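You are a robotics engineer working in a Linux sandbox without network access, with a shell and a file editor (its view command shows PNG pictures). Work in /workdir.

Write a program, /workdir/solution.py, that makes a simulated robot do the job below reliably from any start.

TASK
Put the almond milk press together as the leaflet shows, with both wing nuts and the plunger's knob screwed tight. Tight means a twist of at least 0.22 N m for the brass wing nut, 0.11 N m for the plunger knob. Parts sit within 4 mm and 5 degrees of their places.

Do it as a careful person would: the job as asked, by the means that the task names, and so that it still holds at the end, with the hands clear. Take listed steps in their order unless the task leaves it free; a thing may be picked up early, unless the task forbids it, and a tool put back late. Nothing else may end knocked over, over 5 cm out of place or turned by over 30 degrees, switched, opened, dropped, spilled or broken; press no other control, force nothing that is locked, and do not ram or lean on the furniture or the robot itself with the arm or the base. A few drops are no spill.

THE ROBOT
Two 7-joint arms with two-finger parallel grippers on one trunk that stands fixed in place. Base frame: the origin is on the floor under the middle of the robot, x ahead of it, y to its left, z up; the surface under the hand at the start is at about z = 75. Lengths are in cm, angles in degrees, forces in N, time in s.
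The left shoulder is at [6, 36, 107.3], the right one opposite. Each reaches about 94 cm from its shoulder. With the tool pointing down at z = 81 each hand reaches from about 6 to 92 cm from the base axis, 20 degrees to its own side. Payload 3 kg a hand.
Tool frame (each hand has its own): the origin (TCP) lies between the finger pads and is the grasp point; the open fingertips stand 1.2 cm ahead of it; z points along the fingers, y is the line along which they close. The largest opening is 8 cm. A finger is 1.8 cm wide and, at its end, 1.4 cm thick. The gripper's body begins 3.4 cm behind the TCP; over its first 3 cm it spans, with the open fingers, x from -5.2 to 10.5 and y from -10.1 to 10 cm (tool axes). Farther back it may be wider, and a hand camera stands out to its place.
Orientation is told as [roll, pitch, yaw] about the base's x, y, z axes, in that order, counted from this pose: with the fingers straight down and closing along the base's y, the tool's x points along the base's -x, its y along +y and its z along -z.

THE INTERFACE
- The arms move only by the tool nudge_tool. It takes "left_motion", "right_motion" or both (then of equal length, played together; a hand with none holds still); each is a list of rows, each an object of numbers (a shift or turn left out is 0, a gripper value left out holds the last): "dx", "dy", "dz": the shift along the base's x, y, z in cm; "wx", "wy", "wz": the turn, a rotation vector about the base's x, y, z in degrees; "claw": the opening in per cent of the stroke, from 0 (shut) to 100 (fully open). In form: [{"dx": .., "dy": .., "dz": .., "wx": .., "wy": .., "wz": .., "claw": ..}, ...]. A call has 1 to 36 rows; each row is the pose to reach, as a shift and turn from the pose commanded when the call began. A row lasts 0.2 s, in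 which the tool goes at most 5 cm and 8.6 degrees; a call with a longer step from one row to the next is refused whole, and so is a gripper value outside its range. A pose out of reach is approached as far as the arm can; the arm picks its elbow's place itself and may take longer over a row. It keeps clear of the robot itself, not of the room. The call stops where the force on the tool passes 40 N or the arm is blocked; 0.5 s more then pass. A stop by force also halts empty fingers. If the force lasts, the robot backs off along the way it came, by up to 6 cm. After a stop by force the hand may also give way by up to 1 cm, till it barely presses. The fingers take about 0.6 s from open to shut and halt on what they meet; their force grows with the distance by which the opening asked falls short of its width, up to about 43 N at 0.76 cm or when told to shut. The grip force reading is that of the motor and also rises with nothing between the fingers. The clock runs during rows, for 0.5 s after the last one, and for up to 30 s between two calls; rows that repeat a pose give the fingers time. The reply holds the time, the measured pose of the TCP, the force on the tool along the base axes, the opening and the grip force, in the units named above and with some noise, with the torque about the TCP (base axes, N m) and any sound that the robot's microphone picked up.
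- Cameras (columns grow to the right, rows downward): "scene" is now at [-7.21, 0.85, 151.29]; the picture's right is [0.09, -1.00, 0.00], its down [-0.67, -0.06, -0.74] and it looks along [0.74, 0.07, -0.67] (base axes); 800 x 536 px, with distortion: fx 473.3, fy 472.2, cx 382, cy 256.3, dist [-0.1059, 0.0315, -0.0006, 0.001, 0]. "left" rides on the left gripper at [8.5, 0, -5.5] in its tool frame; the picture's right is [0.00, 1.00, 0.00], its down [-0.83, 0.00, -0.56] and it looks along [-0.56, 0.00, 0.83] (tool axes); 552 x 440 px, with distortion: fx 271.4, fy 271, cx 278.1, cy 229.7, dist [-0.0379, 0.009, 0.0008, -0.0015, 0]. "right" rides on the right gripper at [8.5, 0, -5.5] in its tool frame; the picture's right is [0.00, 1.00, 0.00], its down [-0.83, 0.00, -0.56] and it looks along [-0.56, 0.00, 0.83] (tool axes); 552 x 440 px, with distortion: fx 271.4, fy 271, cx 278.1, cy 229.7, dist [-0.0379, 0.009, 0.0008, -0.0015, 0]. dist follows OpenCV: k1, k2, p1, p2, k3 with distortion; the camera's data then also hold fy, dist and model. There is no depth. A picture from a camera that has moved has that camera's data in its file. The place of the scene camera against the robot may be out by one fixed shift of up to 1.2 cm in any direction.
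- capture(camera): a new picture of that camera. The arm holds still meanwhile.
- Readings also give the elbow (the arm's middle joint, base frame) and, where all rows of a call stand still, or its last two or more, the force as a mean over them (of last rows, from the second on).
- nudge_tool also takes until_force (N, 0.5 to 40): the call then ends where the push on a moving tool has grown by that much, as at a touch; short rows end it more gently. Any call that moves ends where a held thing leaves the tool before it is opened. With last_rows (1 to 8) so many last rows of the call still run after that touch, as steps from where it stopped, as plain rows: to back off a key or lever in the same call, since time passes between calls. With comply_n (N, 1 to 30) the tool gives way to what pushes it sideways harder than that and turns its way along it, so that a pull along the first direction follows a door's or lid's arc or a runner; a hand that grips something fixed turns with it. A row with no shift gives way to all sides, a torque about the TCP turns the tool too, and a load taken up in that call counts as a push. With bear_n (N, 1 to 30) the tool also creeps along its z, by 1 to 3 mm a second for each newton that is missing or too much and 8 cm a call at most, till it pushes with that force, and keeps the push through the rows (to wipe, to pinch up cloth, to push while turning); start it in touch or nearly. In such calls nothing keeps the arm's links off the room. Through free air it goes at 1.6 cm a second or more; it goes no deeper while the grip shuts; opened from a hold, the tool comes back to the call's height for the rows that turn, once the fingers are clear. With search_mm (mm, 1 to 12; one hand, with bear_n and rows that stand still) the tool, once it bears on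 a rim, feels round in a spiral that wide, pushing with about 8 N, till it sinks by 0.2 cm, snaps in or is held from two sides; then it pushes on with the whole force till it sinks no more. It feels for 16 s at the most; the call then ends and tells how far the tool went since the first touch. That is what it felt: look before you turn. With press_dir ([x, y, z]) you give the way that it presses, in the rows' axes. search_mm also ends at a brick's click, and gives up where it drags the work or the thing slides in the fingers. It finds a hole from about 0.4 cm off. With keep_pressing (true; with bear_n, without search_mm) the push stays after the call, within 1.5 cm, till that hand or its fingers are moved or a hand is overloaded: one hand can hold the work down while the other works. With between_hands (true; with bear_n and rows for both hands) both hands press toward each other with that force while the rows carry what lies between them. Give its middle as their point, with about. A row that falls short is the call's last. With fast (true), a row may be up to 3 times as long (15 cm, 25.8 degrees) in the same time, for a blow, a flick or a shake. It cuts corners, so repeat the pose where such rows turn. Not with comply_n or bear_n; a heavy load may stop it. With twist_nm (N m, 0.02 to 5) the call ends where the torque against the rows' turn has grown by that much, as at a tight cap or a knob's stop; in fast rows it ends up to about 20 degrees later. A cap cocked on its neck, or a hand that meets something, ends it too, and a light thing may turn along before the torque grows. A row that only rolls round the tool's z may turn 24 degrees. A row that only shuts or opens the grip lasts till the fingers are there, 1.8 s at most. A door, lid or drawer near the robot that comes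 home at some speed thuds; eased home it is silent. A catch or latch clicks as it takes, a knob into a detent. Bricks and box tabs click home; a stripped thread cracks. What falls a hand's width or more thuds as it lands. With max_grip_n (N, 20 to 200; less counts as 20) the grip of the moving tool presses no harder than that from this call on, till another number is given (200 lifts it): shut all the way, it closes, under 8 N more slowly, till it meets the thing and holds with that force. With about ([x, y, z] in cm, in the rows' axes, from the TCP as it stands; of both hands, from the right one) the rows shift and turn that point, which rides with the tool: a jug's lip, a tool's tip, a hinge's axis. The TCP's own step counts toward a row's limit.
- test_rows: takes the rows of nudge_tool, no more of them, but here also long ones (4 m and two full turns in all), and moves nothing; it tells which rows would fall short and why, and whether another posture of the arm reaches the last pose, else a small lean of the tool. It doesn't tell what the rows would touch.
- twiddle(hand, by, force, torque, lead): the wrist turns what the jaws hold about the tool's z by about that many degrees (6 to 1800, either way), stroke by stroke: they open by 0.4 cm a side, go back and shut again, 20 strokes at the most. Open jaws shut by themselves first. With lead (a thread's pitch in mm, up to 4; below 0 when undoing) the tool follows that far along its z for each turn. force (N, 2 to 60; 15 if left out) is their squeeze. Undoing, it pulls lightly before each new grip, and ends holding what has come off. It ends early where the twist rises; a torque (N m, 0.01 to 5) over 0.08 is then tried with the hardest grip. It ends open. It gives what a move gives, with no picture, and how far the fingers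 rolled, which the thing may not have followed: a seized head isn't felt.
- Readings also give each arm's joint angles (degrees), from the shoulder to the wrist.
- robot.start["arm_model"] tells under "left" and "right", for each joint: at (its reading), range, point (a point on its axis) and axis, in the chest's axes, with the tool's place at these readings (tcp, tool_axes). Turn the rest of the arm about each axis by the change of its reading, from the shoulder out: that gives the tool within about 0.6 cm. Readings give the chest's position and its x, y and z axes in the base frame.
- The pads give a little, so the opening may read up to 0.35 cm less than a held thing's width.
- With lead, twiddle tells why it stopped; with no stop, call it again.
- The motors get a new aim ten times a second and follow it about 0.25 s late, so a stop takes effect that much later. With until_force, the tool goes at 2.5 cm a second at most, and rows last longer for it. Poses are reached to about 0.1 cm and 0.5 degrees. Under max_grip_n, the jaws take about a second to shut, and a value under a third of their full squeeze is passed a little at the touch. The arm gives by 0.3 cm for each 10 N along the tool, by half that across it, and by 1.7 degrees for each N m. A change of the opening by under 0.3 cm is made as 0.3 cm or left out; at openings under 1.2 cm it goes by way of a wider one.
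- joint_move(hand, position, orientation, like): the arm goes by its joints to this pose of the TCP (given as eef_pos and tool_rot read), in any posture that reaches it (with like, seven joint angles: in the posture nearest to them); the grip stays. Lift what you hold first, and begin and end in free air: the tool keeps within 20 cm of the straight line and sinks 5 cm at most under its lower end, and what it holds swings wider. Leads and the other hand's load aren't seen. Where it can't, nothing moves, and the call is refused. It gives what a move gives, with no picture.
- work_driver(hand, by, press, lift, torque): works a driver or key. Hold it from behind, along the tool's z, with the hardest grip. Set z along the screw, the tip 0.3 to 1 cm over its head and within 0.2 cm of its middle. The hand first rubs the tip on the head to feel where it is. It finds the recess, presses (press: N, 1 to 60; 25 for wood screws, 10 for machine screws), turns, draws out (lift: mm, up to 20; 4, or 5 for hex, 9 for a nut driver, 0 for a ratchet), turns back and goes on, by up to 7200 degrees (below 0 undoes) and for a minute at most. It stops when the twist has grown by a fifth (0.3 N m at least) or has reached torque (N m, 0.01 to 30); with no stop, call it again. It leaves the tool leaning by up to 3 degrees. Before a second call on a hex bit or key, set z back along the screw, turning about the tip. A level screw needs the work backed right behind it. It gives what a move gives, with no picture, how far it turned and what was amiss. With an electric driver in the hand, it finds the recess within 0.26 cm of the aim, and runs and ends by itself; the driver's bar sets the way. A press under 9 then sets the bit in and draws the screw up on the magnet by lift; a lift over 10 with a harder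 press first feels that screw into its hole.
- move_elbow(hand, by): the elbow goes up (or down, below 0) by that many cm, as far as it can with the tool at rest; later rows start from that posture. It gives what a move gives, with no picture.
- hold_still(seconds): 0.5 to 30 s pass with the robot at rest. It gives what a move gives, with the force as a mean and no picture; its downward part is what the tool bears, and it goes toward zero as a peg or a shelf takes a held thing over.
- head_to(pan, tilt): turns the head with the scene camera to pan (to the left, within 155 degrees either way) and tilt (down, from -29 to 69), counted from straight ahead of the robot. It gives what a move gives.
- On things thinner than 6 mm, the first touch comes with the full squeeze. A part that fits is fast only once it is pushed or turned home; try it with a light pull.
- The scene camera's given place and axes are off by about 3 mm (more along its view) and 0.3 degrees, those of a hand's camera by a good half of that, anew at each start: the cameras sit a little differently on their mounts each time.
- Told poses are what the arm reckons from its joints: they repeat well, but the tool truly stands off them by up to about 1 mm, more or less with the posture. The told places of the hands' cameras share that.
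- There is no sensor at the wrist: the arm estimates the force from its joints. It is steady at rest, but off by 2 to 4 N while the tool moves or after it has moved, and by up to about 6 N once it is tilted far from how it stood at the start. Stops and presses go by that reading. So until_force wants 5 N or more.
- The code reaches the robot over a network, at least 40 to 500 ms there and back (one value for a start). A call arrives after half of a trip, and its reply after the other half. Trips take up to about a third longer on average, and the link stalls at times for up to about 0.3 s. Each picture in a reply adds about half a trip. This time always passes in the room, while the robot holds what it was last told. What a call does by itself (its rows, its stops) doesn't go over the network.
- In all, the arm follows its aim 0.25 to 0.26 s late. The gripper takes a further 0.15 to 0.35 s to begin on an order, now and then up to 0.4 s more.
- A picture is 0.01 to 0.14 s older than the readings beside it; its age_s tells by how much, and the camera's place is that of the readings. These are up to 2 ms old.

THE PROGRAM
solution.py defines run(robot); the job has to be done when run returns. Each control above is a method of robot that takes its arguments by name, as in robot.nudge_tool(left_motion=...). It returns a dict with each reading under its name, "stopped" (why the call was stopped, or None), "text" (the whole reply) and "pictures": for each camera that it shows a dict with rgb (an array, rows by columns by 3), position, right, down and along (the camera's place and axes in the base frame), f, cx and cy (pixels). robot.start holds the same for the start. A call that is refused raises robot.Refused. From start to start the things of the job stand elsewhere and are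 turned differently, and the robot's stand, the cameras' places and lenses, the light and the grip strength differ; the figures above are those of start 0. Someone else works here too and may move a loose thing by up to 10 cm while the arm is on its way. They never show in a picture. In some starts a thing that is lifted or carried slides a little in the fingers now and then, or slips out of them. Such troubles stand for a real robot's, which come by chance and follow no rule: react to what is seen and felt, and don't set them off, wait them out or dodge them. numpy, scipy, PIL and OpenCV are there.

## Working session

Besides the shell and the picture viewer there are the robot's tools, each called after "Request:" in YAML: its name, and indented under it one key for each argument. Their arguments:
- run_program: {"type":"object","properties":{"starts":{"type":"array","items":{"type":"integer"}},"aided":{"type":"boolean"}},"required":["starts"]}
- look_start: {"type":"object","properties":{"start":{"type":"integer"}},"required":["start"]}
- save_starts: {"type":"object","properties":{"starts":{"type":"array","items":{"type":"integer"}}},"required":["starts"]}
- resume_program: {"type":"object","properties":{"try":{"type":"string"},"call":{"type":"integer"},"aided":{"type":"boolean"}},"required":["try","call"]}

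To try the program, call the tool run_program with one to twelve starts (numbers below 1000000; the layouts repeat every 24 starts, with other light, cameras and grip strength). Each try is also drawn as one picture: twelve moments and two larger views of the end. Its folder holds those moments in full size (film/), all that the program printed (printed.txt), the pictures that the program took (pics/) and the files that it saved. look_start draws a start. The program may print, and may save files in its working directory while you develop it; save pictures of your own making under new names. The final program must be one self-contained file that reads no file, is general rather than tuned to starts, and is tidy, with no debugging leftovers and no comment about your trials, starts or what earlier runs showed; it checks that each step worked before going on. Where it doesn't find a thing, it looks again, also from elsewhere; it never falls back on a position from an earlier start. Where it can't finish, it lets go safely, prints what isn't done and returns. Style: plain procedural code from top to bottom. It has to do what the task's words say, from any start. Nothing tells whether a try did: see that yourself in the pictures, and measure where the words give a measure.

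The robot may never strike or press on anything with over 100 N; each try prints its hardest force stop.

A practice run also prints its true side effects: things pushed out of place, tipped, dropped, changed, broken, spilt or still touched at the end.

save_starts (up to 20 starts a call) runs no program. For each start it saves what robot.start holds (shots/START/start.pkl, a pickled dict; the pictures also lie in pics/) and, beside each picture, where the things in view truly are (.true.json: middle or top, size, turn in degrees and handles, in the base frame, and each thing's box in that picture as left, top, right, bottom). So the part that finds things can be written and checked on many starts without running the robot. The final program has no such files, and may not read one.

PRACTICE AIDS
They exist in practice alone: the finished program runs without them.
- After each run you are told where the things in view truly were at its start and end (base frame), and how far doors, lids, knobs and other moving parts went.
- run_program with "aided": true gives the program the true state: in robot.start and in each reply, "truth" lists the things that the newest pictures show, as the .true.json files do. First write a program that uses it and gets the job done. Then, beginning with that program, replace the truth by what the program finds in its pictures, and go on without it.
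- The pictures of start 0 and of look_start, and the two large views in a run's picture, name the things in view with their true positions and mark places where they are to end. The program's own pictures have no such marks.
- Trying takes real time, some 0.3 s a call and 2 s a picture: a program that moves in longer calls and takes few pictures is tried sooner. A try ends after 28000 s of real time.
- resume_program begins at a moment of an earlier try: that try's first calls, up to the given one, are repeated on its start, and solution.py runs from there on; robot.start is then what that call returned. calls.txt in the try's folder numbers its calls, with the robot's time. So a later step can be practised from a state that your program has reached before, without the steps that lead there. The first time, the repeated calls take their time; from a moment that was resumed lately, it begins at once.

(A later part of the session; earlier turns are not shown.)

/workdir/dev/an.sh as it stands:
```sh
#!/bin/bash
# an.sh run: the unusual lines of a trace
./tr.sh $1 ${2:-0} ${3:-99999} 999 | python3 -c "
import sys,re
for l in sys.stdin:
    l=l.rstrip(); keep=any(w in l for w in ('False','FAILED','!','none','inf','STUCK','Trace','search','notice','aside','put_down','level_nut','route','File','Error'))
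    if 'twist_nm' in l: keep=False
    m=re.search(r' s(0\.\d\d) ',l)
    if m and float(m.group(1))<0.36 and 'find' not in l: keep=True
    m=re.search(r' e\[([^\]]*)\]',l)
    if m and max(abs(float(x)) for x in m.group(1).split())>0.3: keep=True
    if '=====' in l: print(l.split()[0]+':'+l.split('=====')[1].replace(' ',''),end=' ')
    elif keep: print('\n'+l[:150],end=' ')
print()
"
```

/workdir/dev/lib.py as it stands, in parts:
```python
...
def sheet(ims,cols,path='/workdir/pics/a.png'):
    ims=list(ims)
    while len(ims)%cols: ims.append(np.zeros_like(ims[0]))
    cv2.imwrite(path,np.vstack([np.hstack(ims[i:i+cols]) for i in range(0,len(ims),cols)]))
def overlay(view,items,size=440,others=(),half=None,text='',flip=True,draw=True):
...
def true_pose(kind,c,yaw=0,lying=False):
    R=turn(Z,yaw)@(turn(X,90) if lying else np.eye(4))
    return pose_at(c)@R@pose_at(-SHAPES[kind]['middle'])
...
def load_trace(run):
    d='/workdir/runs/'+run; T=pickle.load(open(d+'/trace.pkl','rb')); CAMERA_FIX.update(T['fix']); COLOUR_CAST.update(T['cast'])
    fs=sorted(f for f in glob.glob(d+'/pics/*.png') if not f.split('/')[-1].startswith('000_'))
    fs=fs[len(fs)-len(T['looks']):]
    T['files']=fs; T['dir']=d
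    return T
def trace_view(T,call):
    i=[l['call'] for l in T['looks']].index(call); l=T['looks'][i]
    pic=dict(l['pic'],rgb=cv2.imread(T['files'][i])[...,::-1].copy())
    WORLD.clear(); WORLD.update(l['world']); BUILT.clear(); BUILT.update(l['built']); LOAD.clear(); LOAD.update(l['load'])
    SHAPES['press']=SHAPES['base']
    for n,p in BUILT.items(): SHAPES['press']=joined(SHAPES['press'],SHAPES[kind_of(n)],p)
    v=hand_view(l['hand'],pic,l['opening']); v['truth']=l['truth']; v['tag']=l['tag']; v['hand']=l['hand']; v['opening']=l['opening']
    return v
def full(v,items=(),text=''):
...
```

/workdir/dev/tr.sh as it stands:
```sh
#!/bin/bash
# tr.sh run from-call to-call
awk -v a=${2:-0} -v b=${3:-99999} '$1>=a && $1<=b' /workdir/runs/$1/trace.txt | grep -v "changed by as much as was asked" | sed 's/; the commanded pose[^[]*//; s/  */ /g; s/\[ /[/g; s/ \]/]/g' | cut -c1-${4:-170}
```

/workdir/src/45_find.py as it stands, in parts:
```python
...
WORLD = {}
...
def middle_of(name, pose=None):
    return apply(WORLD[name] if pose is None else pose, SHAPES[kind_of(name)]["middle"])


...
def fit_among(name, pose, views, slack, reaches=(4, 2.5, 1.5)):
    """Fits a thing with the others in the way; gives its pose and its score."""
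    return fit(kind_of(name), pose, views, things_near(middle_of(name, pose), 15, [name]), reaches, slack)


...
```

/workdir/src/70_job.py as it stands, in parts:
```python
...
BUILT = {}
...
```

```bash
cd /workdir/dev; for s in 1 4; do echo "#### $s"; n=$(grep -n "===== knob" ../runs/023_start$s/trace.txt | cut -d: -f1); c=$(sed -n ${n}p ../runs/023_start$s/trace.txt | awk '{print $1}'); ./tr.sh 023_start$s $c 99999 150 | awk '!/roll -4 /' | head -70; done
```

```text
#### 1
 503 1144.8 locate_press True s0.58 press@[69.7 -4.9 84.1] t0 e[-0.16 0.03 0.06] T0 yaw 90.2
 503 1144.8 measure_on_press True s0.63 nut 2@[69.8 -12.6 92.6] t1 e[-0.22 0.06 0.05] T0 z 91.61
 503 1144.8 screw_on -> True
 503 1144.8 ===== knob
 503 1144.8 best_pick knob cost 0.6 right [63.6 -53.4 77.9] slant 1 span 52 swing 3 bend 30 roll 61 goals 1
 507 1155.9 locate True s0.86 knob@[63.5 -53.4 76.7] t2 e[-0.08 0.12 -0.07] T0
 507 1155.9 best_pick knob cost 0.0 right [63.5 -53.4 77.9] slant 2 span 52 swing 3 bend 31 roll 60 goals 1
 514 1168.1 measure_load True s0.85 w3.80 knob@[63.5 -53.4 80.8] t3 e[-0.02 0.13 -0.02] T0 grip [-0.03 -0.01 1.18 -0.01 0. -1.]
 514 1168.1 best_goal final True right [69.8 -4.9 98.3] slant 1 span 63 swing 0 bend 64 roll -154
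 517 1179.0 measure_load True s0.70 w3.80 knob@[69.8 -4.9 100.2] t0 e[-0.07 0.12 -0.01] T3 grip [0.01 -0. 1.14 -0.01 -0. -1.]
 517 1179.0 locate_press True s0.58 press@[69.8 -4.9 84.1] t0 e[-0.06 0.04 0.06] T0 yaw 90.7
 517 1179.0 measure_rod [-0. 0.02 0.]
 520 1183.3 measure_load True s0.77 w3.80 knob@[69.8 -4.9 98.2] t1 e[0.03 0.12 -0.04] T3 grip [0.01 -0. 1.14 -0. -0. -1.]
 520 1183.3 locate_press True s0.57 press@[69.8 -4.9 84.1] t0 e[-0.06 0.04 0.06] T0 yaw 90.8
 524 1189.9 feel_down of 1.40 short 0.43 F[0.4, -0.4, -0.7] stop
 524 1189.9 insert -> True
 525 1191.5 set_jaws 5.8 w 5.80 z 98.28 Fz -1.1
 527 1193.0 locate_press True s0.56 press@[69.8 -4.8 84.1] t0 e[-0.06 0.05 0.06] T0 yaw 90.7
 527 1193.0 check_seated True s0.65 knob@[69.8 -4.8 97.2] t1 e[0.02 0.11 -0.04] T0 off [0.07 -0.01 -0.]
 530 1199.5 locate_press True s0.53 press@[69.8 -4.9 84.1] t0 e[-0.11 0.05 0.06] T0 yaw 90.5
 530 1199.5 measure_on_press True s0.61 knob@[69.8 -4.8 97.1] t1 e[-0.04 0.06 -0.1] T0 z 95.34
 537 1212.1 set_jaws 0.0 w 3.82 z 98.28 Fz -3.1
 538 1217.2 roll -250 Mz 0.20 g 33.2 w 3.82 Fz 15.7 z 98.06
 539 1219.1 set_jaws 5.4 w 5.41 z 98.06 Fz -0.8
 542 1225.2 set_jaws 0.0 w 3.87 z 96.96 Fz -1.8
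 543 1230.2 roll -250 Mz 0.36 g 33.0 w 3.87 Fz 15.7 z 96.89
 544 1232.3 set_jaws 5.4 w 5.38 z 96.91 Fz -1.3
 547 1238.7 set_jaws 0.0 w 3.87 z 96.95 Fz -1.6
 548 1243.7 roll -250 Mz 0.27 g 32.9 w 3.87 Fz 16.2 z 96.83
 549 1245.5 set_jaws 5.4 w 5.38 z 96.84 Fz -1.8
 552 1251.9 set_jaws 0.0 w 3.87 z 96.85 Fz -1.3
 553 1257.0 roll -250 Mz 0.09 g 33.2 w 3.87 Fz 16.5 z 96.71
 554 1259.0 set_jaws 5.4 w 5.38 z 96.70 Fz -1.1
 557 1265.3 set_jaws 0.0 w 3.87 z 96.75 Fz -2.3
 558 1270.4 roll -250 Mz 0.10 g 33.8 w 3.87 Fz 16.5 z 96.59
 559 1272.7 set_jaws 5.4 w 5.38 z 96.60 Fz -2.0
 562 1279.0 set_jaws 0.0 w 3.87 z 96.63 Fz -1.6
 563 1284.0 roll -250 Mz 0.16 g 33.1 w 3.87 Fz 16.8 z 96.45
 564 1286.2 set_jaws 5.4 w 5.38 z 96.47 Fz -0.5
 567 1292.4 set_jaws 0.0 w 3.95 z 96.50 Fz -0.7
 568 1297.4 roll -250 Mz 0.33 g 33.1 w 3.95 Fz 15.3 z 96.30
 569 1300.0 set_jaws 5.4 w 5.43 z 96.31 Fz -2.5
 572 1306.3 set_jaws 0.0 w 3.80 z 96.44 Fz -2.7
 573 1310.9 roll -222 Mz 0.24 g 33.0 w 3.85 Fz 23.7 z 96.26
 581 1320.8 set_jaws 5.4 w 5.43 z 96.15 Fz -1.0
 584 1326.6 set_jaws 0.0 w 2.18 z 95.73 Fz -0.4
 585 1328.7 set_jaws 5.8 w 5.77 z 95.74 Fz -1.0
 587 1330.5 locate_press True s0.39 press@[69.8 -4.8 84.1] t0 e[-0.14 -0.14 0.06] T0 yaw 90.8
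 587 1330.5 measure_on_press False s0.16 knob@[69.8 -4.8 97.1] t1 e[-0.04 -0.14 0.5] T1 z 95.34
 587 1330.5 screw_on -> False
 587 1330.5 best_pick knob cost 0.6 right [69.7 -4.8 98.2] slant 1 span 63 swing -1 bend 62 roll 26 goals 1
 590 1341.8 find knob s0.89 [78.1 -15.6 76.8] t4
 590 1341.8 notice_changes ['knob']
 590 1341.8 best_pick knob cost 2.0 right [78.2 -15.7 78.] slant 15 span 68 swing 17 bend 59 roll 78 goals 1
 592 1348.2 find knob s0.91 [66. -16.7 76.8] t180
 592 1348.2 notice_changes ['knob']
 592 1348.2 best_pick knob cost inf - goals 1
 592 1348.2 best_pick knob cost 14.8 right [66. -17. 76.9] slant 24 span 55 swing 46 bend 33 roll -114 goals 52
 595 1366.7 find knob s0.20 [63.9 -10. 78.9] t83
 597 1370.8 find knob s0.04 [66.7 -14.3 78.8] t179
 597 1370.8 find knob s0.04 [66.7 -14.3 78.8] t179
 597 1370.8 find knob s0.06 [72.5 -14.5 79.1] t99
 597 1370.8 locate False s0.06 knob@[66. -16.7 76.8] t180 e[-3.76 -11.96 -19.84] T1
 604 1383.5 find knob s0.77 [81.7 -0.4 77.1] t99
 604 1383.5 search -> None
 604 1383.5 best_pick knob cost inf - goals 1
 604 1383.5 best_pick knob cost inf - goals 52
 610 1393.8 find knob s0.08 [83.5 1.9 77.1] t99
 610 1393.8 find knob s0.08 [83.5 1.9 77.1] t99
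 610 1393.8 find knob s0.72 [74.4 4. 78.9] t83
#### 4
 495 1158.5 locate_press True s0.57 press@[70.7 0. 84.1] t0 e[0.06 0.01 0.06] T0 yaw 115.9
 495 1158.5 measure_on_press True s0.58 nut 2@[74. -7. 92.6] t1 e[0.05 0.08 -0.01] T0 z 91.56
 495 1158.5 screw_on -> True
 495 1158.5 ===== knob
 495 1158.5 best_pick knob cost 0.7 right [64.6 -47.7 77.9] slant 5 span 52 swing -10 bend 29 roll -91 goals 1
 499 1168.4 locate True s0.88 knob@[64.6 -47.8 76.7] t1 e[0.02 0.03 -0.07] T0
 499 1168.4 best_pick knob cost 0.1 right [64.6 -47.7 77.9] slant 6 span 52 swing -11 bend 30 roll -89 goals 1
 506 1180.8 measure_load True s0.80 w3.84 knob@[64.6 -47.7 80.7] t3 e[0.02 0.09 -0.11] T1 grip [-0.17 -0. 1.19 0.05 0. -1.]
 506 1180.8 best_goal final True right [70.8 0. 98.4] slant 3 span 66 swing -2 bend 64 roll -146
 508 1186.6 measure_load True s0.78 w3.84 knob@[70.7 0. 100.2] t0 e[0.11 0.1 -0.1] T3 grip [-0.14 0. 1.16 0.05 0.01 -1.]
 508 1186.6 locate_press True s0.62 press@[70.6 0.1 84.1] t0 e[0.05 0.06 0.06] T0 yaw 115.7
 508 1186.6 measure_rod [0. 0. 0.]
 511 1190.9 measure_load True s0.77 w3.84 knob@[70.7 0. 98.2] t0 e[0.02 0.03 -0.11] T3 grip [-0.14 -0. 1.16 0.05 0. -1.]
 511 1190.9 locate_press True s0.60 press@[70.6 0.1 84.1] t0 e[0.04 0.05 0.06] T0 yaw 115.6
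 515 1197.3 feel_down of 1.40 short 0.76 F[-1.8, 0.6, 0.5] stop
 517 1217.2 ! right {'bear_n': 10, 'search_mm': 3, 'press_dir': [0, 0, -1]} [] F [-2.2, -1.5, 6.0] z 98.24
 518 1218.4 insert -> True
 519 1220.5 set_jaws 5.8 w 5.82 z 98.20 Fz -1.7
 521 1222.0 locate_press True s0.62 press@[70.6 0.1 84.1] t0 e[0.04 0.15 0.06] T0 yaw 115.6
 521 1222.0 check_seated True s0.64 knob@[70.9 -0. 97.2] t1 e[0.17 0.1 -0.04] T0 off [-0.17 -0.22 -0.]
 527 1238.9 locate_press True s0.61 press@[70.7 0. 84.1] t0 e[0.13 0.11 0.06] T0 yaw 115.9
 527 1238.9 measure_on_press True s0.66 knob@[70.8 0. 97.2] t2 e[0.07 0.12 -0.04] T0 z 95.40
 535 1253.8 set_jaws 0.0 w 3.84 z 98.34 Fz -0.5
 536 1258.9 roll -250 Mz -0.12 g 21.8 w 3.84 Fz 16.1 z 98.12
 537 1261.0 set_jaws 5.4 w 5.43 z 98.13 Fz 0.5
 540 1267.4 set_jaws 0.0 w 3.84 z 97.23 Fz 0.0
 541 1272.5 roll -250 Mz -0.12 g 21.7 w 3.84 Fz 16.7 z 96.98
 542 1274.6 set_jaws 5.4 w 5.43 z 96.98 Fz -1.1
 545 1281.0 set_jaws 0.0 w 3.81 z 97.08 Fz -1.0
 546 1286.1 roll -250 Mz -0.11 g 22.3 w 3.81 Fz 16.2 z 96.93
 547 1288.3 set_jaws 5.4 w 5.40 z 96.93 Fz -0.7
 550 1294.9 set_jaws 0.0 w 3.84 z 96.94 Fz -1.0
 551 1300.1 roll -250 Mz -0.25 g 22.6 w 3.84 Fz 17.6 z 96.77
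 552 1302.1 set_jaws 5.4 w 5.43 z 96.77 Fz -0.8
 555 1309.5 set_jaws 0.0 w 3.87 z 96.80 Fz -0.8
 556 1314.6 roll -250 Mz -0.23 g 21.7 w 3.87 Fz 15.6 z 96.64
 557 1316.7 set_jaws 5.4 w 5.37 z 96.64 Fz -0.1
 560 1323.2 set_jaws 0.0 w 3.84 z 96.78 Fz -1.2
 561 1328.4 roll -250 Mz -0.03 g 21.8 w 3.87 Fz 16.6 z 96.63
 562 1330.5 set_jaws 5.4 w 5.37 z 96.64 Fz -0.7
 565 1337.0 set_jaws 0.0 w 3.87 z 96.63 Fz -1.5
 566 1342.1 roll -250 Mz 0.06 g 22.5 w 3.87 Fz 16.3 z 96.48
 567 1344.3 set_jaws 5.4 w 5.37 z 96.49 Fz -0.5
 570 1350.8 set_jaws 0.0 w 3.87 z 96.54 Fz -0.3
 571 1355.9 roll -250 Mz -0.18 g 21.5 w 3.87 Fz 15.7 z 96.41
 572 1358.1 set_jaws 5.4 w 5.37 z 96.42 Fz -0.7
 575 1364.5 set_jaws 0.0 w 3.84 z 96.52 Fz -0.6
 577 1371.2 ! left {'bear_n': 25, 'keep_pressing': True} stopped in row 18 (left hand): the held thing left the tool[] F [1.5, -0.2, -0.4] z 94.95
 577 1371.2 roll -222 STOP Mz -0.19 g 22.1 w 2.19 Fz -0.7 z 94.98
 588 1387.1 set_jaws 0.0 w 2.19 z 95.69 Fz -0.1
 589 1388.8 set_jaws 5.8 w 5.79 z 95.76 Fz -0.9
 591 1390.7 locate_press True s0.65 press@[70.7 -0. 84.1] t0 e[0.06 -0.02 0.06] T0 yaw 115.6
 591 1390.7 measure_on_press True s0.31 knob@[70.7 -0. 96.4] t1 e[-0.14 0.09 -0.03] T0 z 94.60
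 596 1404.2 locate_press True s0.61 press@[70.6 0. 84.1] t0 e[0.02 0.03 0.06] T0 yaw 115.4
 596 1404.2 measure_on_press False s0.06 knob@[70.7 -0. 96.4] t1 e[-0.14 0.09 -0.03] T0 z 94.60
 596 1404.2 screw_on -> False
 596 1404.2 best_pick knob cost 0.7 left [70.6 0. 97.5] slant 6 span 64 swing -3 bend 57 roll -38 goals 1
 602 1421.5 locate True s0.70 knob@[70.9 -0.1 96.4] t1 e[0.06 0.04 -0.03] T0
 602 1421.5 best_pick knob cost 0.1 left [70.8 -0. 97.5] slant 6 span 64 swing -3 bend 58 roll -35 goals 1
 607 1432.9 set_jaws 0.0 w 3.84 z 97.50 Fz 0.1
 609 1434.8 measure_load True s0.72 w3.84 knob@[70.8 0. 100.4] t2 e[0.05 0.15 0.] T0 grip [0.11 0.01 1.04 -0.13 0.02 -0.99]
 609 1434.8 best_goal final True left [70.6 -0. 98.2] slant 8 span 65 swing 8 bend 61 roll 60
 611 1439.4 measure_load True s0.70 w3.84 knob@[70.6 0. 100.4] t2 e[0.04 0.01 -0.08] T1 grip [0.11 -0.01 1.07 -0.17 0.02 -0.99]
 611 1439.4 locate_press True s0.58 press@[70.7 0. 84.1] t0 e[0.08 0.03 0.06] T0 yaw 115.6
 611 1439.4 measure_rod [0.05 -0.04 0.]
 614 1443.3 measure_load True s0.64 w3.84 knob@[70.7 0.1 98.2] t2 e[0.01 0.07 -0.03] T0 grip [0.11 0. 1.08 -0.2 0.02 -0.98]
 614 1443.3 locate_press True s0.59 press@[70.7 0. 84.1] t0 e[0.08 0. 0.06] T0 yaw 115.7
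 617 1448.3 insert -> True
 618 1450.1 set_jaws 5.8 w 5.82 z 97.84 Fz -0.9
 620 1451.7 locate_press True s0.58 press@[70.7 -0. 84.1] t0 e[0.08 -0. 0.06] T0 yaw 115.6
```

```bash
cd /workdir/runs/023_start1; ls; sed -n 533,548p calls.txt | cut -c1-400
```

```text
calls.txt
film
film.png
pics
printed.txt
solution.py
trace.pkl
trace.txt
533 1205.2 s nudge_tool
534 1206.3 s nudge_tool
535 1207.3 s nudge_tool
536 1209.8 s nudge_tool
537 1212.1 s nudge_tool
538 1217.2 s nudge_tool
539 1219.1 s nudge_tool
540 1220.2 s nudge_tool
541 1223.2 s nudge_tool
542 1225.2 s nudge_tool
543 1230.2 s nudge_tool
544 1232.3 s nudge_tool
545 1233.4 s nudge_tool
546 1236.5 s nudge_tool
547 1238.7 s nudge_tool
548 1243.7 s nudge_tool
```

```bash
cd /workdir/dev; cat ed.py; cat lib.py | head -70; for s in 8 9; do echo "#### $s"; n=$(grep -n "===== knob" ../runs/023_start$s/trace.txt | cut -d: -f1); c=$(sed -n ${n}p ../runs/023_start$s/trace.txt | awk '{print $1}'); ./tr.sh 023_start$s $((c+20)) 99999 150 | awk '!/roll -4 / && !/set_jaws 5.4/' | head -48; done
```

```text
def sub(p,a,b,n=1):
    p='/workdir/'+p; s=open(p).read(); assert s.count(a)>=1,(p,a); open(p,'w').write(s.replace(a,b) if n==0 else s.replace(a,b,n))
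def between(p,a,b,new):
    p='/workdir/'+p; s=open(p).read(); i=s.index(a); j=s.index(b,i) if b else len(s); open(p,'w').write(s[:i]+new+s[j:])
import glob,pickle,json,sys,time
for f in sorted(glob.glob('/workdir/src/*.py')): exec(compile(open(f).read(),f,'exec'))
np.set_printoptions(suppress=True,precision=3,linewidth=160)
def told_pose(pic):
    A=np.array([pic['right'],pic['down'],pic['along']],float).T
    return pose_at(pic['position'],Rotation.from_matrix(A).as_matrix())
def sheet(ims,cols,path='/workdir/pics/a.png'):
    ims=list(ims)
    while len(ims)%cols: ims.append(np.zeros_like(ims[0]))
    cv2.imwrite(path,np.vstack([np.hstack(ims[i:i+cols]) for i in range(0,len(ims),cols)]))
def overlay(view,items,size=440,others=(),half=None,text='',flip=True,draw=True):
    pts=np.vstack([to_pixels(view,apply(p,SHAPES[k]['edges'][::3,:3])) for k,p in items[:1]])
    c=(pts.min(0)+pts.max(0))/2; half=half or max(12,(pts.max(0)-pts.min(0)).max()*0.6)
    s=size/(2*half)*(-1 if flip and view['rgb'].shape[1]<700 else 1)
    M=np.array([[s,0,size/2-s*c[0]],[0,s,size/2-s*c[1]]])
    im=cv2.warpAffine(np.ascontiguousarray(view['rgb'][...,::-1]),M,(size,size),flags=cv2.INTER_CUBIC)
    for k,p in items if draw else ():
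        e=seen_edges(k,p,view,others)
        if not len(e): continue
        sup=edge_support(view,p,e)
        for u,q in zip((to_pixels(view,apply(p,e[:,:3]))-c)*s+size/2,sup):
            cv2.circle(im,(int(u[0]*16),int(u[1]*16)),18,(0,255,0) if q>.5 else (0,0,255),-1,cv2.LINE_AA,4)
    cv2.putText(im,text,(3,14),0,0.5,(255,0,0),1,cv2.LINE_AA)
    return im
def true_pose(kind,c,yaw=0,lying=False):
    R=turn(Z,yaw)@(turn(X,90) if lying else np.eye(4))
    return pose_at(c)@R@pose_at(-SHAPES[kind]['middle'])
def load_log(run):
    d=sorted(glob.glob(f'/workdir/runs/{run}*'))[-1]
    L=pickle.load(open(d+'/log.pkl','rb')); a,b=pickle.load(open(d+'/fix.pkl','rb')); CAMERA_FIX.update(a)
    for e in L: e['view']=hand_view(e['hand'],e['pic'],e['opening']) if e['hand']!='scene' else make_view(e['pic'],e['pose'])
    return L
def raw(e,size=None):
    im=np.ascontiguousarray(e['pic']['rgb'][::-1,::-1,::-1] if e['hand']!='scene' else e['pic']['rgb'][...,::-1])
    im=cv2.resize(im,size or (552,440),interpolation=cv2.INTER_CUBIC); cv2.putText(im,e['tag'],(3,14),0,.5,(0,0,255),1); return im
def load_run(d):
    L=pickle.load(open(d+'/log.pkl','rb')); a,b=pickle.load(open(d+'/fix.pkl','rb'))[:2]; CAMERA_FIX.update(a)
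    for e in L[::-1]:
        if e['hand']!='scene': COLOUR_CAST[e['hand']]=colour_cast(e['pic']['rgb'])
    for e in L: e['view']=hand_view(e['hand'],e['pic'],e['opening']) if e['hand']!='scene' else make_view(e['pic'],e['pose'])
    return L
NAMES={'press base':'base','milk bowl':'bowl','white sieve stand':'stand','sieve disc':'disc','perforated cylinder':'cylinder','plunger':'plunger','walnut crossbar':'crossbar','black spacer sleeve':'sleeve','plunger knob':'knob','brass wing nut':'nut','drying board':'board','press leaflet':'leaflet'}
def truths(L):
    out=[]
    for e in L:
        for t in e['truth'] or []:
            if t['name'] in NAMES and not any(o['name']==t['name'] and np.linalg.norm(np.subtract(o['centre'],t['centre']))<1.5 for o in out): out.append(dict(t,kind=NAMES[t['name']]))
    return out
def flat_pose(t): return shift(t['centre'][0],t['centre'][1],t['foot_top_z'][0])@turn(Z,t['yaw'])
def load_trace(run):
    d='/workdir/runs/'+run; T=pickle.load(open(d+'/trace.pkl','rb')); CAMERA_FIX.update(T['fix']); COLOUR_CAST.update(T['cast'])
    fs=sorted(f for f in glob.glob(d+'/pics/*.png') if not f.split('/')[-1].startswith('000_'))
    fs=fs[len(fs)-len(T['looks']):]
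    T['files']=fs; T['dir']=d
    return T
def trace_view(T,call):
    i=[l['call'] for l in T['looks']].index(call); l=T['looks'][i]
    pic=dict(l['pic'],rgb=cv2.imread(T['files'][i])[...,::-1].copy())
    WORLD.clear(); WORLD.update(l['world']); BUILT.clear(); BUILT.update(l['built']); LOAD.clear(); LOAD.update(l['load'])
    SHAPES['press']=SHAPES['base']
    for n,p in BUILT.items(): SHAPES['press']=joined(SHAPES['press'],SHAPES[kind_of(n)],p)
    v=hand_view(l['hand'],pic,l['opening']); v['truth']=l['truth']; v['tag']=l['tag']; v['hand']=l['hand']; v['opening']=l['opening']
    return v
def full(v,items=(),text=''):
    im=np.ascontiguousarray(v['rgb'][...,::-1])
    for k,p in items:
        e=seen_edges(k,p,v)
        if not len(e): continue
        for u,q in zip(to_pixels(v,apply(p,e[:,:3])),edge_support(v,p,e)):
            cv2.circle(im,(int(u[0]*16),int(u[1]*16)),12,(0,255,0) if q>.5 else (0,0,255),-1,cv2.LINE_AA,4)
#### 8
 447 927.9 locate True s0.64 knob@[65.6 -16.2 78.] t83 e[0. 0.17 -0.05] T98
 447 927.9 best_pick knob cost 2.8 left [65.6 -15.3 78.4] slant 23 span 67 swing -30 bend 38 roll -74 goals 1
 454 937.7 measure_load True s0.86 w3.83 knob@[65.6 -16.2 81.8] t84 e[0.01 0.06 -0.17] T98 grip [-0.66 -0. 0.88 0.88 0. -0.48]
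 454 937.7 best_goal final True left [74.6 4.5 98.2] slant 61 span 64 swing 69 bend 69 roll -63
 456 942.6 measure_load True s0.67 w3.83 knob@[75. 4.8 100.2] t1 e[-0. 0.24 0.03] T15 grip [-0.64 -0.03 0.86 0.88 -0.01 -0.48]
 456 942.6 locate_press True s0.32 press@[75. 4.8 84.1] t0 e[0.01 -0.19 0.06] T0 yaw 90.5
 456 942.6 measure_rod [0. 0. 0.]
 459 945.8 measure_load True s0.67 w3.83 knob@[75. 4.9 98.2] t1 e[-0.01 0.17 0.01] T15 grip [-0.63 -0.02 0.85 0.88 -0.02 -0.47]
 459 945.8 locate_press True s0.66 press@[75. 5.2 84.1] t0 e[0.03 0.18 0.06] T0 yaw 90.4
 463 956.6 feel_down of 1.40 short 0.96 F[0.7, 2.1, -1.3] stop
 464 959.5 feel_down of 1.06 short 1.04 F[1.0, 1.8, -1.3] stop
 465 976.7 ! left {'bear_n': 10, 'search_mm': 3, 'press_dir': [0, 0, -1]} [] F [-0.8, 4.4, 9.1] z 98.26
 466 978.0 feel_down of 0.46 short 0.47 F[-0.5, 3.4, 2.4] stop
 466 978.0 insert -> True
 467 979.4 set_jaws 5.8 w 5.83 z 98.15 Fz 0.9
 469 980.7 locate_press True s0.60 press@[75. 5.2 84.1] t0 e[0.05 0.17 0.06] T0 yaw 90.4
 469 980.7 check_seated True s0.80 knob@[75. 5.1 97.2] t0 e[0. 0.16 -0.03] T1 off [-0.11 0.03 -0.]
 472 986.5 locate_press True s0.53 press@[75. 5.1 84.1] t0 e[-0.03 0.15 0.06] T0 yaw 90.2
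 472 986.5 measure_on_press True s0.73 knob@[75. 5.1 97.2] t2 e[-0.04 0.24 0.01] T1 z 95.44
 481 998.3 set_jaws 0.0 w 3.79 z 98.30 Fz -2.0
 482 1003.1 roll -250 Mz 0.02 g 42.7 w 3.79 Fz 15.1 z 98.16
 486 1011.1 set_jaws 0.0 w 3.83 z 97.10 Fz -1.0
 487 1015.9 roll -250 Mz -0.05 g 42.8 w 3.83 Fz 16.6 z 96.95
 491 1023.6 set_jaws 0.0 w 3.83 z 97.04 Fz -1.1
 492 1028.5 roll -250 Mz -0.01 g 42.8 w 3.83 Fz 15.0 z 96.87
 496 1036.0 set_jaws 0.0 w 3.83 z 97.00 Fz -1.2
 497 1040.8 roll -250 Mz -0.05 g 42.6 w 3.83 Fz 15.2 z 96.82
 501 1048.1 set_jaws 0.0 w 3.85 z 96.80 Fz -1.5
 502 1053.0 roll -250 Mz -0.09 g 43.3 w 3.85 Fz 17.1 z 96.66
 506 1060.8 set_jaws 0.0 w 3.85 z 96.71 Fz -1.8
 507 1065.6 roll -250 Mz -0.06 g 43.2 w 3.85 Fz 16.7 z 96.57
 511 1072.6 set_jaws 0.0 w 3.83 z 96.77 Fz -0.6
 512 1077.5 roll -250 Mz -0.02 g 43.3 w 3.83 Fz 16.8 z 96.64
 516 1085.1 set_jaws 0.0 w 3.83 z 96.64 Fz -2.7
 517 1090.0 roll -250 Mz -0.08 g 43.1 w 3.83 Fz 14.8 z 96.49
 521 1097.5 set_jaws 0.0 w 3.83 z 96.53 Fz -1.5
 522 1102.3 roll -250 Mz 0.13 g 42.8 w 3.83 Fz 17.2 z 96.40
 526 1109.6 set_jaws 0.0 w 3.84 z 96.41 Fz -0.6
 527 1114.0 roll -222 Mz 0.17 g 43.0 w 3.84 Fz 25.7 z 96.30
 538 1127.8 set_jaws 0.0 w 2.19 z 95.79 Fz -0.8
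 539 1129.2 set_jaws 5.8 w 5.79 z 95.87 Fz -0.9
 541 1130.8 locate_press True s0.59 press@[74.9 5.1 84.1] t0 e[-0.07 0.1 0.06] T0 yaw 90.4
 541 1130.8 measure_on_press True s0.67 knob@[75. 5.1 96.4] t2 e[-0.15 0.18 -0.05] T0 z 94.59
 544 1137.6 locate_press True s0.59 press@[74.9 5.2 84.1] t0 e[-0.07 0.16 0.06] T0 yaw 90.1
 544 1137.6 measure_on_press False s0.19 knob@[75. 5.1 96.4] t2 e[-0.15 0.18 -0.05] T0 z 94.59
 544 1137.6 screw_on -> False
 544 1137.6 best_pick knob cost 0.8 left [74.9 5.1 97.5] slant 10 span 64 swing -2 bend 51 roll -7 goals 1
 546 1144.0 locate True s0.64 knob@[75. 5. 96.4] t2 e[-0.1 0.14 -0.04] T0
#### 9
 388 805.0 insert -> True
 389 806.9 set_jaws 5.8 w 5.80 z 98.17 Fz -0.4
 391 808.2 locate_press True s0.55 press@[69.2 5.3 84.1] t0 e[0.08 -0.18 0.06] T0 yaw 85.3
 391 808.2 check_seated True s0.77 knob@[69.3 5.3 97.2] t2 e[-0.04 -0.08 -0.04] T0 off [-0.02 -0.03 -0.]
 396 820.6 locate_press True s0.52 press@[69.1 5.4 84.1] t0 e[0. -0.12 0.06] T0 yaw 85.0
 396 820.6 measure_on_press False s0.20 knob@[69.3 5.3 97.2] t2 e[-0.04 -0.08 -0.04] T0 z 95.39
 396 820.6 screw_on -> False
 396 820.6 best_pick knob cost 0.6 left [69.3 5.3 98.3] slant 2 span 63 swing -2 bend 64 roll -114 goals 1
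 398 828.9 find knob none
 398 828.9 find knob none
 398 828.9 find knob s0.24 [57.3 -1.7 77.1] t99
 398 828.9 locate False s0.24 knob@[69.3 5.3 97.2] t2 e[-0.04 -0.08 -0.04] T0
 405 843.0 find knob s0.82 [77.7 -3. 76.9] t73
 405 843.0 search -> None
 405 843.0 best_pick knob cost inf - goals 1
 405 843.0 best_pick knob cost inf - goals 51
 413 870.6 find knob s0.15 [75. -0.5 78.9] t84
 413 870.6 find knob s0.15 [75. -0.5 78.9] t84
 413 870.6 find knob s0.80 [72.2 -10. 76.8] t0
 413 870.6 locate True s0.80 knob@[72.2 -10. 76.8] t0 e[3.14 -15.44 -20.44] T1
 413 870.6 best_pick knob cost 0.9 right [72.2 -10.1 77.9] slant 6 span 62 swing 8 bend 38 roll -61 goals 1
 415 882.3 find knob s0.18 [63.5 0.4 79.1] t99
 417 886.2 find knob none
 417 886.2 find knob none
 417 886.2 find knob s0.11 [72.2 -3.6 79.1] t99
 417 886.2 locate False s0.11 knob@[72.2 -10. 76.8] t0 e[2.94 -15.44 -20.34] T0
 423 896.5 find knob s0.16 [72.8 -4.3 78.8] t0
 439 919.5 find knob s0.17 [73.9 13.6 79.1] t99
```

```bash
cd /workdir/dev; cat > t15.py <<'E'
from lib import *
ims=[]
for run,call in (('023_start9',396),('023_start1',587),('023_start4',591),('023_start8',544)):
    T=load_trace(run); v=trace_view(T,call)
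    t=[t for t in v['truth'] if 'knob' in t['name']][0]
    p=true_pose('knob',t['centre'])
    r=fit_among('knob',p,[v],(0.3,0.3,0.3,3,3,20),(6,4,2.5,1.5))
    r2=fit_among('knob',p,[v],(0.03,0.03,0.3,3,3,20),(6,4,2.5,1.5))
    print(run,r[1],middle_of('knob',r[0])-t['centre'],r2[1],middle_of('knob',r2[0])-t['centre'], WORLD['press'][:3,3], BUILT['crossbar'][:3,3])
    ims.append(overlay(v,[('knob',r[0])],400,half=110,text='%.2f'%r[1]))
    ims.append(overlay(v,[('knob',r[0])],400,half=110,draw=False))
sheet(ims,4)
E
python3 t15.py
```

```text
023_start9 0.6099998529744219 [-0.017 -0.051 -0.122] 0.5783717945554989 [-0.015 -0.007 -0.094] [69.179  5.32  74.999] [ 0.  0. 15.]
023_start1 0.7063211077349553 [-0.032  0.079 -0.071] 0.6706097552215153 [-0.014  0.031 -0.083] [69.79  -4.855 75.   ] [ 0.  0. 15.]
023_start4 0.8378541458162492 [-0.009  0.005  0.01 ] 0.8420178394280385 [-0.004  0.003  0.008] [70.732  0.004 75.   ] [ 0.  0. 15.]
023_start8 0.7629050870909772 [-0.044  0.15  -0.042] 0.6233829081731582 [ 0.     0.01  -0.178] [74.934  5.096 75.001] [ 0.  0. 15.]
```

View /workdir/pics/a.png

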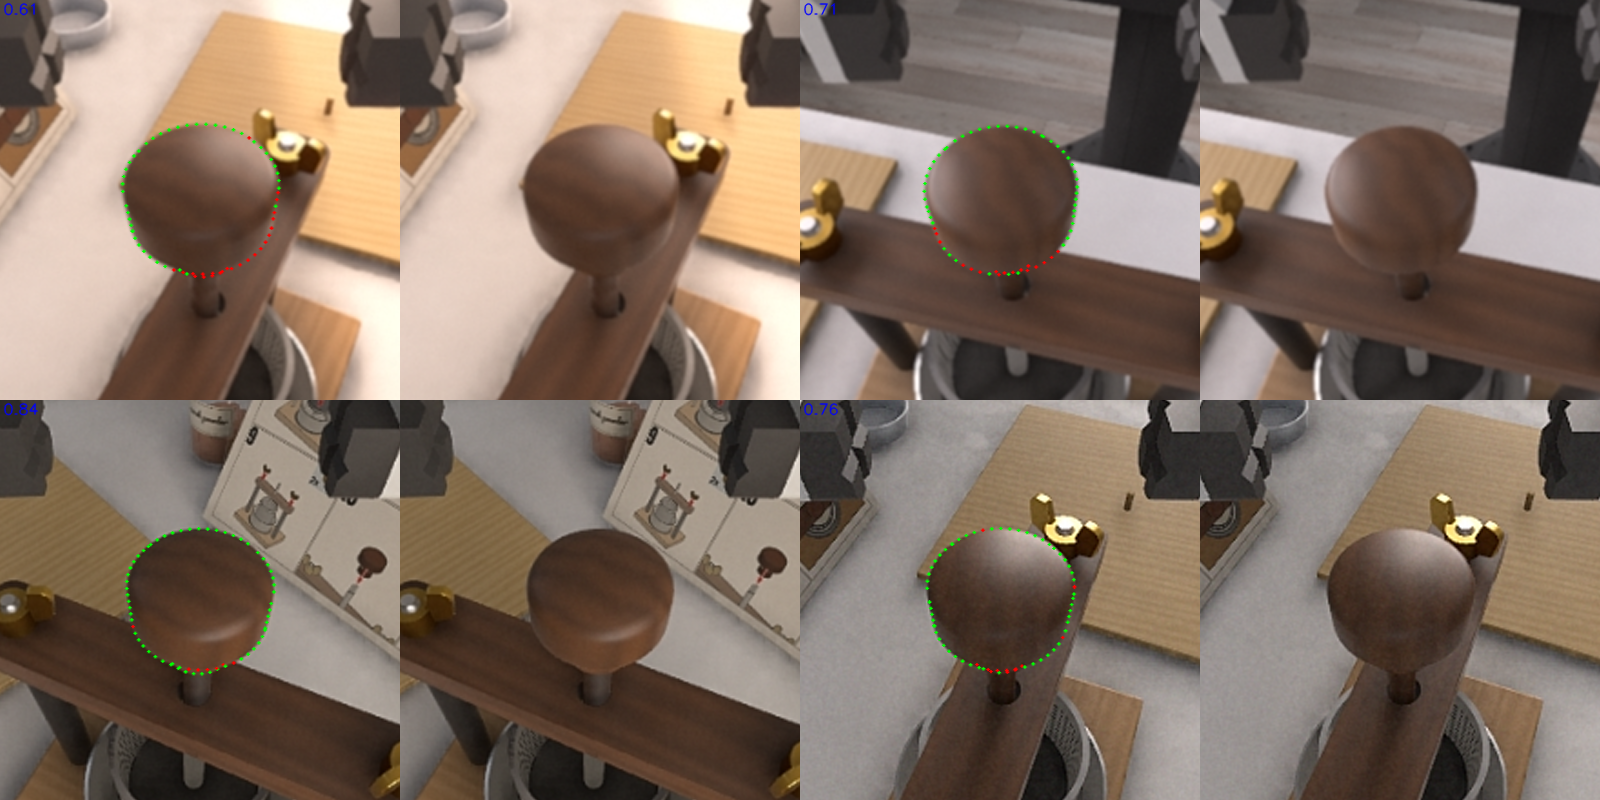

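```bash
cd /workdir/dev; echo "### 7"; ./an.sh 023_start7 | head -30;  ./tr.sh 023_start7 0 99999 170 | sed -n '/===== cylinder/,$p' | head -60
```

```text
### 7
12:bowl 37:stand 
 37 89.9 route spare -2.0 
 51 122.6 ! right {} stopped in row 5 (right hand): the held thing left the tool[] F [-0.7, 1.3, -1.3] z 81.0 
 54 131.0 route spare -2.0 
 54 131.0 cross_over FAILED at left [39.9 46.1 110.] slant 0 span 35 swing -0 bend 68 roll -17 for left [59.9 -1.7 108.] slant 0 span 61 swing 0 bend  
 54 131.0 route spare -2.1 
 54 131.0 cross_over FAILED at left [39.9 46.1 110.] slant 0 span 35 swing -0 bend 68 roll -17 for left [59.9 16.3 108.] slant 0 span 53 swing -0 bend 
 54 131.0 route spare -2.0 
 54 131.0 cross_over FAILED at left [39.9 46.1 110.] slant 0 span 35 swing -0 bend 68 roll -17 for left [40. 46. 110.] slant 0 span 35 swing 0 bend 68 
 68 150.1 search -> None 
 68 150.1 route spare -2.0 
 84 189.8 measure_load True s0.30 w0.72 stand@[75.1 -14.9 97.9] t0 e[0.05 0.15 -0.07] T0 grip [-0. 0. 0.54 -0. 0. -1.] 94:disc 
 99 218.9 locate True s0.78 disc@[60.6 -19.8 75.8] t0 e[-0.01 0.32 -0.01] T0 120:cylinder 
 124 260.8 best_pick cylinder cost inf - goals 1 
 124 260.8 best_pick cylinder cost inf - goals 5 
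 130 273.2 best_pick cylinder cost inf - goals 1 
 130 273.2 best_pick cylinder cost inf - goals 5 
 136 281.6 best_pick cylinder cost inf - goals 1 
 136 281.6 best_pick cylinder cost inf - goals 5 
 142 290.0 best_pick cylinder cost inf - goals 1 
 142 290.0 best_pick cylinder cost inf - goals 5 
 148 298.3 best_pick cylinder cost inf - goals 1 
 148 298.3 best_pick cylinder cost inf - goals 5 
 154 306.8 best_pick cylinder cost inf - goals 1 
 154 306.8 best_pick cylinder cost inf - goals 5 
 160 315.1 best_pick cylinder cost inf - goals 1 
 160 315.1 best_pick cylinder cost inf - goals 5 
 120 253.8 ===== cylinder
 120 253.8 best_pick cylinder cost 1.5 right [86. -34.8 83.1] slant 11 span 68 swing 10 bend 49 roll -42 goals 1
 124 260.8 find cylinder s0.29 [88.9 -37.4 79.2] t9
 124 260.8 find cylinder s0.28 [89.7 -37. 78.7] t180
 124 260.8 find cylinder s0.55 [88.1 -37.7 79.7] t180
 124 260.8 locate True s0.55 cylinder@[88.1 -37.7 79.7] t180 e[-0.02 0.11 -0.05] T0
 124 260.8 best_pick cylinder cost inf - goals 1
 124 260.8 best_pick cylinder cost inf - goals 5
 130 273.2 locate True s0.56 cylinder@[88. -37.7 79.6] t179 e[-0.07 0.06 -0.05] T0
 130 273.2 best_pick cylinder cost inf - goals 1
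 130 273.2 best_pick cylinder cost inf - goals 5
 136 281.6 locate True s0.56 cylinder@[88. -37.7 79.6] t179 e[-0.07 0.06 -0.05] T0
 136 281.6 best_pick cylinder cost inf - goals 1
 136 281.6 best_pick cylinder cost inf - goals 5
 142 290.0 locate True s0.55 cylinder@[88. -37.7 79.6] t179 e[-0.07 0.06 -0.06] T0
 142 290.0 best_pick cylinder cost inf - goals 1
 142 290.0 best_pick cylinder cost inf - goals 5
 148 298.3 locate True s0.55 cylinder@[88. -37.7 79.6] t179 e[-0.06 0.07 -0.07] T0
 148 298.3 best_pick cylinder cost inf - goals 1
 148 298.3 best_pick cylinder cost inf - goals 5
 154 306.8 locate True s0.57 cylinder@[88. -37.8 79.6] t179 e[-0.07 0.05 -0.07] T0
 154 306.8 best_pick cylinder cost inf - goals 1
 154 306.8 best_pick cylinder cost inf - goals 5
 160 315.1 locate True s0.55 cylinder@[88. -37.7 79.6] t179 e[-0.06 0.07 -0.08] T0
 160 315.1 best_pick cylinder cost inf - goals 1
 160 315.1 best_pick cylinder cost inf - goals 5
 166 323.7 locate True s0.56 cylinder@[88. -37.7 79.6] t179 e[-0.07 0.06 -0.08] T0
```

```bash
cd /workdir/dev; echo "### 5"; ./tr.sh 023_start5 0 99999 170 | sed -n '/===== plunger/,$p' | head -70
```

```text
### 5
 127 214.8 ===== plunger
 127 214.8 best_pick plunger cost 1.6 right [78. -34.9 90.7] slant 0 span 63 swing -0 bend 56 roll -41 goals 1
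 131 221.2 locate True s0.72 plunger@[78.1 -34.9 84.4] t0 e[-0.08 -0. -0.02] T0
 131 221.2 best_pick plunger cost 1.0 right [78.1 -34.9 90.7] slant 0 span 63 swing 0 bend 56 roll -44 goals 1
 138 230.9 measure_load True s0.69 w0.99 plunger@[78.1 -34.9 88.4] t0 e[-0.04 0.04 -0.04] T0 grip [0.03 -0. 6.23 -0. 0. -1.]
 138 230.9 best_goal final True right [63.3 -5.6 93.6] slant 0 span 57 swing 0 bend 51 roll -103
 140 234.6 ! right {} stopped in row 3 (right hand): the held thing left the tool[] F [-1.6, 1.2, 1.0] z 104.3
 140 234.6 cross_over FAILED at right [78. -34.9 104.3] slant 1 span 65 swing 0 bend 71 roll -44 for right [63.3 -5.6 103.6] slant 0 span 59 swing 0 bend 63 roll -103
 140 234.6 hover -> False
 146 241.3 find plunger s0.45 [91.7 -39.4 77.2] t102
 162 264.1 find plunger s0.32 [48.4 -42. 77.2] t101
 162 264.1 search -> None
 162 264.1 best_pick plunger cost inf - goals 1
 162 264.1 best_pick plunger cost inf - goals 5
 170 307.9 find plunger s0.25 [92.8 -38.7 83.8] t9
 170 307.9 find plunger s0.35 [91.6 -39.2 77.1] t103
 170 307.9 find plunger s0.44 [92.6 -39.5 77.1] t102
 170 307.9 locate False s0.44 plunger@[91.7 -39.4 77.2] t102 e[-0.65 -0.01 -1.13] T92
 176 317.7 find plunger s0.40 [91.8 -39.4 77.1] t101
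 192 342.2 find plunger s0.32 [48.4 -42. 77.2] t102
 192 342.2 search -> None
 192 342.2 best_pick plunger cost inf - goals 1
 192 342.2 best_pick plunger cost inf - goals 5
 200 386.2 find plunger s0.27 [92.4 -39. 83.8] t8
 200 386.2 find plunger s0.34 [91.6 -39.2 77.1] t103
 200 386.2 find plunger s0.42 [92.5 -39.5 77.1] t102
 200 386.2 locate False s0.42 plunger@[91.8 -39.4 77.1] t101 e[-0.46 0.03 -1.15] T92
 206 396.1 find plunger s0.39 [91.7 -39.3 77.1] t102
 222 419.6 find plunger s0.41 [40.4 -35.5 77.2] t99
 222 419.6 search -> None
 222 419.6 best_pick plunger cost 10.3 left [39.5 -35.5 77.7] slant 24 span 68 swing 31 bend 47 roll 89 goals 1
 222 419.6 best_pick plunger cost 8.8 left [34.5 -35.5 76.6] slant 9 span 68 swing 11 bend 49 roll 77 goals 5
 225 458.0 cross_over FAILED at left [38.9 -23. 107.8] slant 6 span 61 swing 6 bend 66 roll 65 for left [34.5 -35.5 80.6] slant 9 span 67 swing 11 bend 51 roll 76
 225 458.0 best_pick plunger cost 9.8 left [39.5 -35.5 77.7] slant 24 span 68 swing 31 bend 47 roll 89 goals 1
 225 458.0 best_pick plunger cost 8.2 left [34.5 -35.5 76.6] slant 9 span 68 swing 11 bend 49 roll 77 goals 5
 226 459.9 cross_over FAILED at left [38.9 -22.9 107.8] slant 6 span 61 swing 6 bend 66 roll 65 for left [34.5 -35.5 80.6] slant 9 span 67 swing 11 bend 51 roll 76
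 226 459.9 best_pick plunger cost 9.8 left [39.5 -35.5 77.7] slant 24 span 68 swing 31 bend 47 roll 89 goals 1
 226 459.9 best_pick plunger cost 8.2 left [34.5 -35.5 76.6] slant 9 span 68 swing 11 bend 49 roll 77 goals 5
 227 461.8 cross_over FAILED at left [38.9 -22.9 107.8] slant 6 span 61 swing 6 bend 66 roll 65 for left [34.5 -35.5 80.6] slant 9 span 67 swing 11 bend 51 roll 76
 227 461.8 best_pick plunger cost 9.8 left [39.5 -35.5 77.7] slant 24 span 68 swing 31 bend 47 roll 89 goals 1
 227 461.8 best_pick plunger cost 8.2 left [34.5 -35.5 76.6] slant 9 span 68 swing 11 bend 49 roll 77 goals 5
 228 463.8 cross_over FAILED at left [38.9 -22.9 107.8] slant 6 span 61 swing 6 bend 66 roll 65 for left [34.5 -35.5 80.6] slant 9 span 67 swing 11 bend 51 roll 76
 228 463.8 best_pick plunger cost 9.8 left [39.5 -35.5 77.7] slant 24 span 68 swing 31 bend 47 roll 89 goals 1
 228 463.8 best_pick plunger cost 8.2 left [34.5 -35.5 76.6] slant 9 span 68 swing 11 bend 49 roll 77 goals 5
 229 465.7 cross_over FAILED at left [38.9 -22.9 107.8] slant 6 span 61 swing 6 bend 66 roll 65 for left [34.5 -35.5 80.6] slant 9 span 67 swing 11 bend 51 roll 76
 229 465.7 best_pick plunger cost 9.8 left [39.5 -35.5 77.7] slant 24 span 68 swing 31 bend 47 roll 89 goals 1
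 229 465.7 best_pick plunger cost 8.2 left [34.5 -35.5 76.6] slant 9 span 68 swing 11 bend 49 roll 77 goals 5
 230 467.7 cross_over FAILED at left [38.9 -22.9 107.8] slant 6 span 61 swing 6 bend 66 roll 65 for left [34.5 -35.5 80.6] slant 9 span 67 swing 11 bend 51 roll 76
```

```bash
cd /workdir/dev; cat > t15.py <<'E'
from lib import *
ims=[]
T=load_trace('023_start7'); print([(l['call'],l['tag']) for l in T['looks'] if 118<l['call']<132])
for call in (122,124):
    v=trace_view(T,call); ims.append(full(v,[('cylinder',WORLD['cylinder'])],str(call)))
T=load_trace('023_start5'); print([(l['call'],l['tag']) for l in T['looks'] if 136<l['call']<172])
for call in (138,146,168,170):
    v=trace_view(T,call); ims.append(full(v,[('plunger',WORLD['plunger'])],str(call)))
    print([t for t in v['truth'] if t['name']=='plunger'])
sheet(ims,3)
E
python3 t15.py; cat ../runs/023_start5/printed.txt | tail -30 | cut -c1-250
```

```text
[(120, 'check_seated'), (122, 'get_ready'), (124, 'get_ready'), (127, 'look_from_above'), (130, 'look_from_above')]
[(138, 'take'), (143, 'look_from_above'), (146, 'look_from_above'), (152, 'survey'), (153, 'survey'), (155, 'survey'), (156, 'survey'), (158, 'survey'), (159, 'survey'), (161, 'survey'), (162, 'survey'), (167, 'look_from_above'), (170, 'look_from_above')]
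[{'name': 'plunger', 'centre': [78.1, -34.9, 88.4], 'size': [7.0, 7.0, 16.8], 'yaw': 112.0, 'tilt': 0, 'foot_top_z': [80.0, 96.8]}]
[{'name': 'plunger', 'centre': [92.3, -39.4, 78.3], 'size': [7.0, 7.0, 16.8], 'yaw': 71.0, 'tilt': 92, 'foot_top_z': [73.1, 83.5]}]
Stopped: found no way to take the plunger. Not done: plunger, sleeve 1, sleeve 2, crossbar, nut 1, nut 2, knob.Traceback (most recent call last):
  File "/workdir/dev/t15.py", line 8, in <module>
    v=trace_view(T,call); ims.append(full(v,[('plunger',WORLD['plunger'])],str(call)))
  File "/workdir/dev/lib.py", line 57, in trace_view
    i=[l['call'] for l in T['looks']].index(call); l=T['looks'][i]
ValueError: 168 is not in list
```

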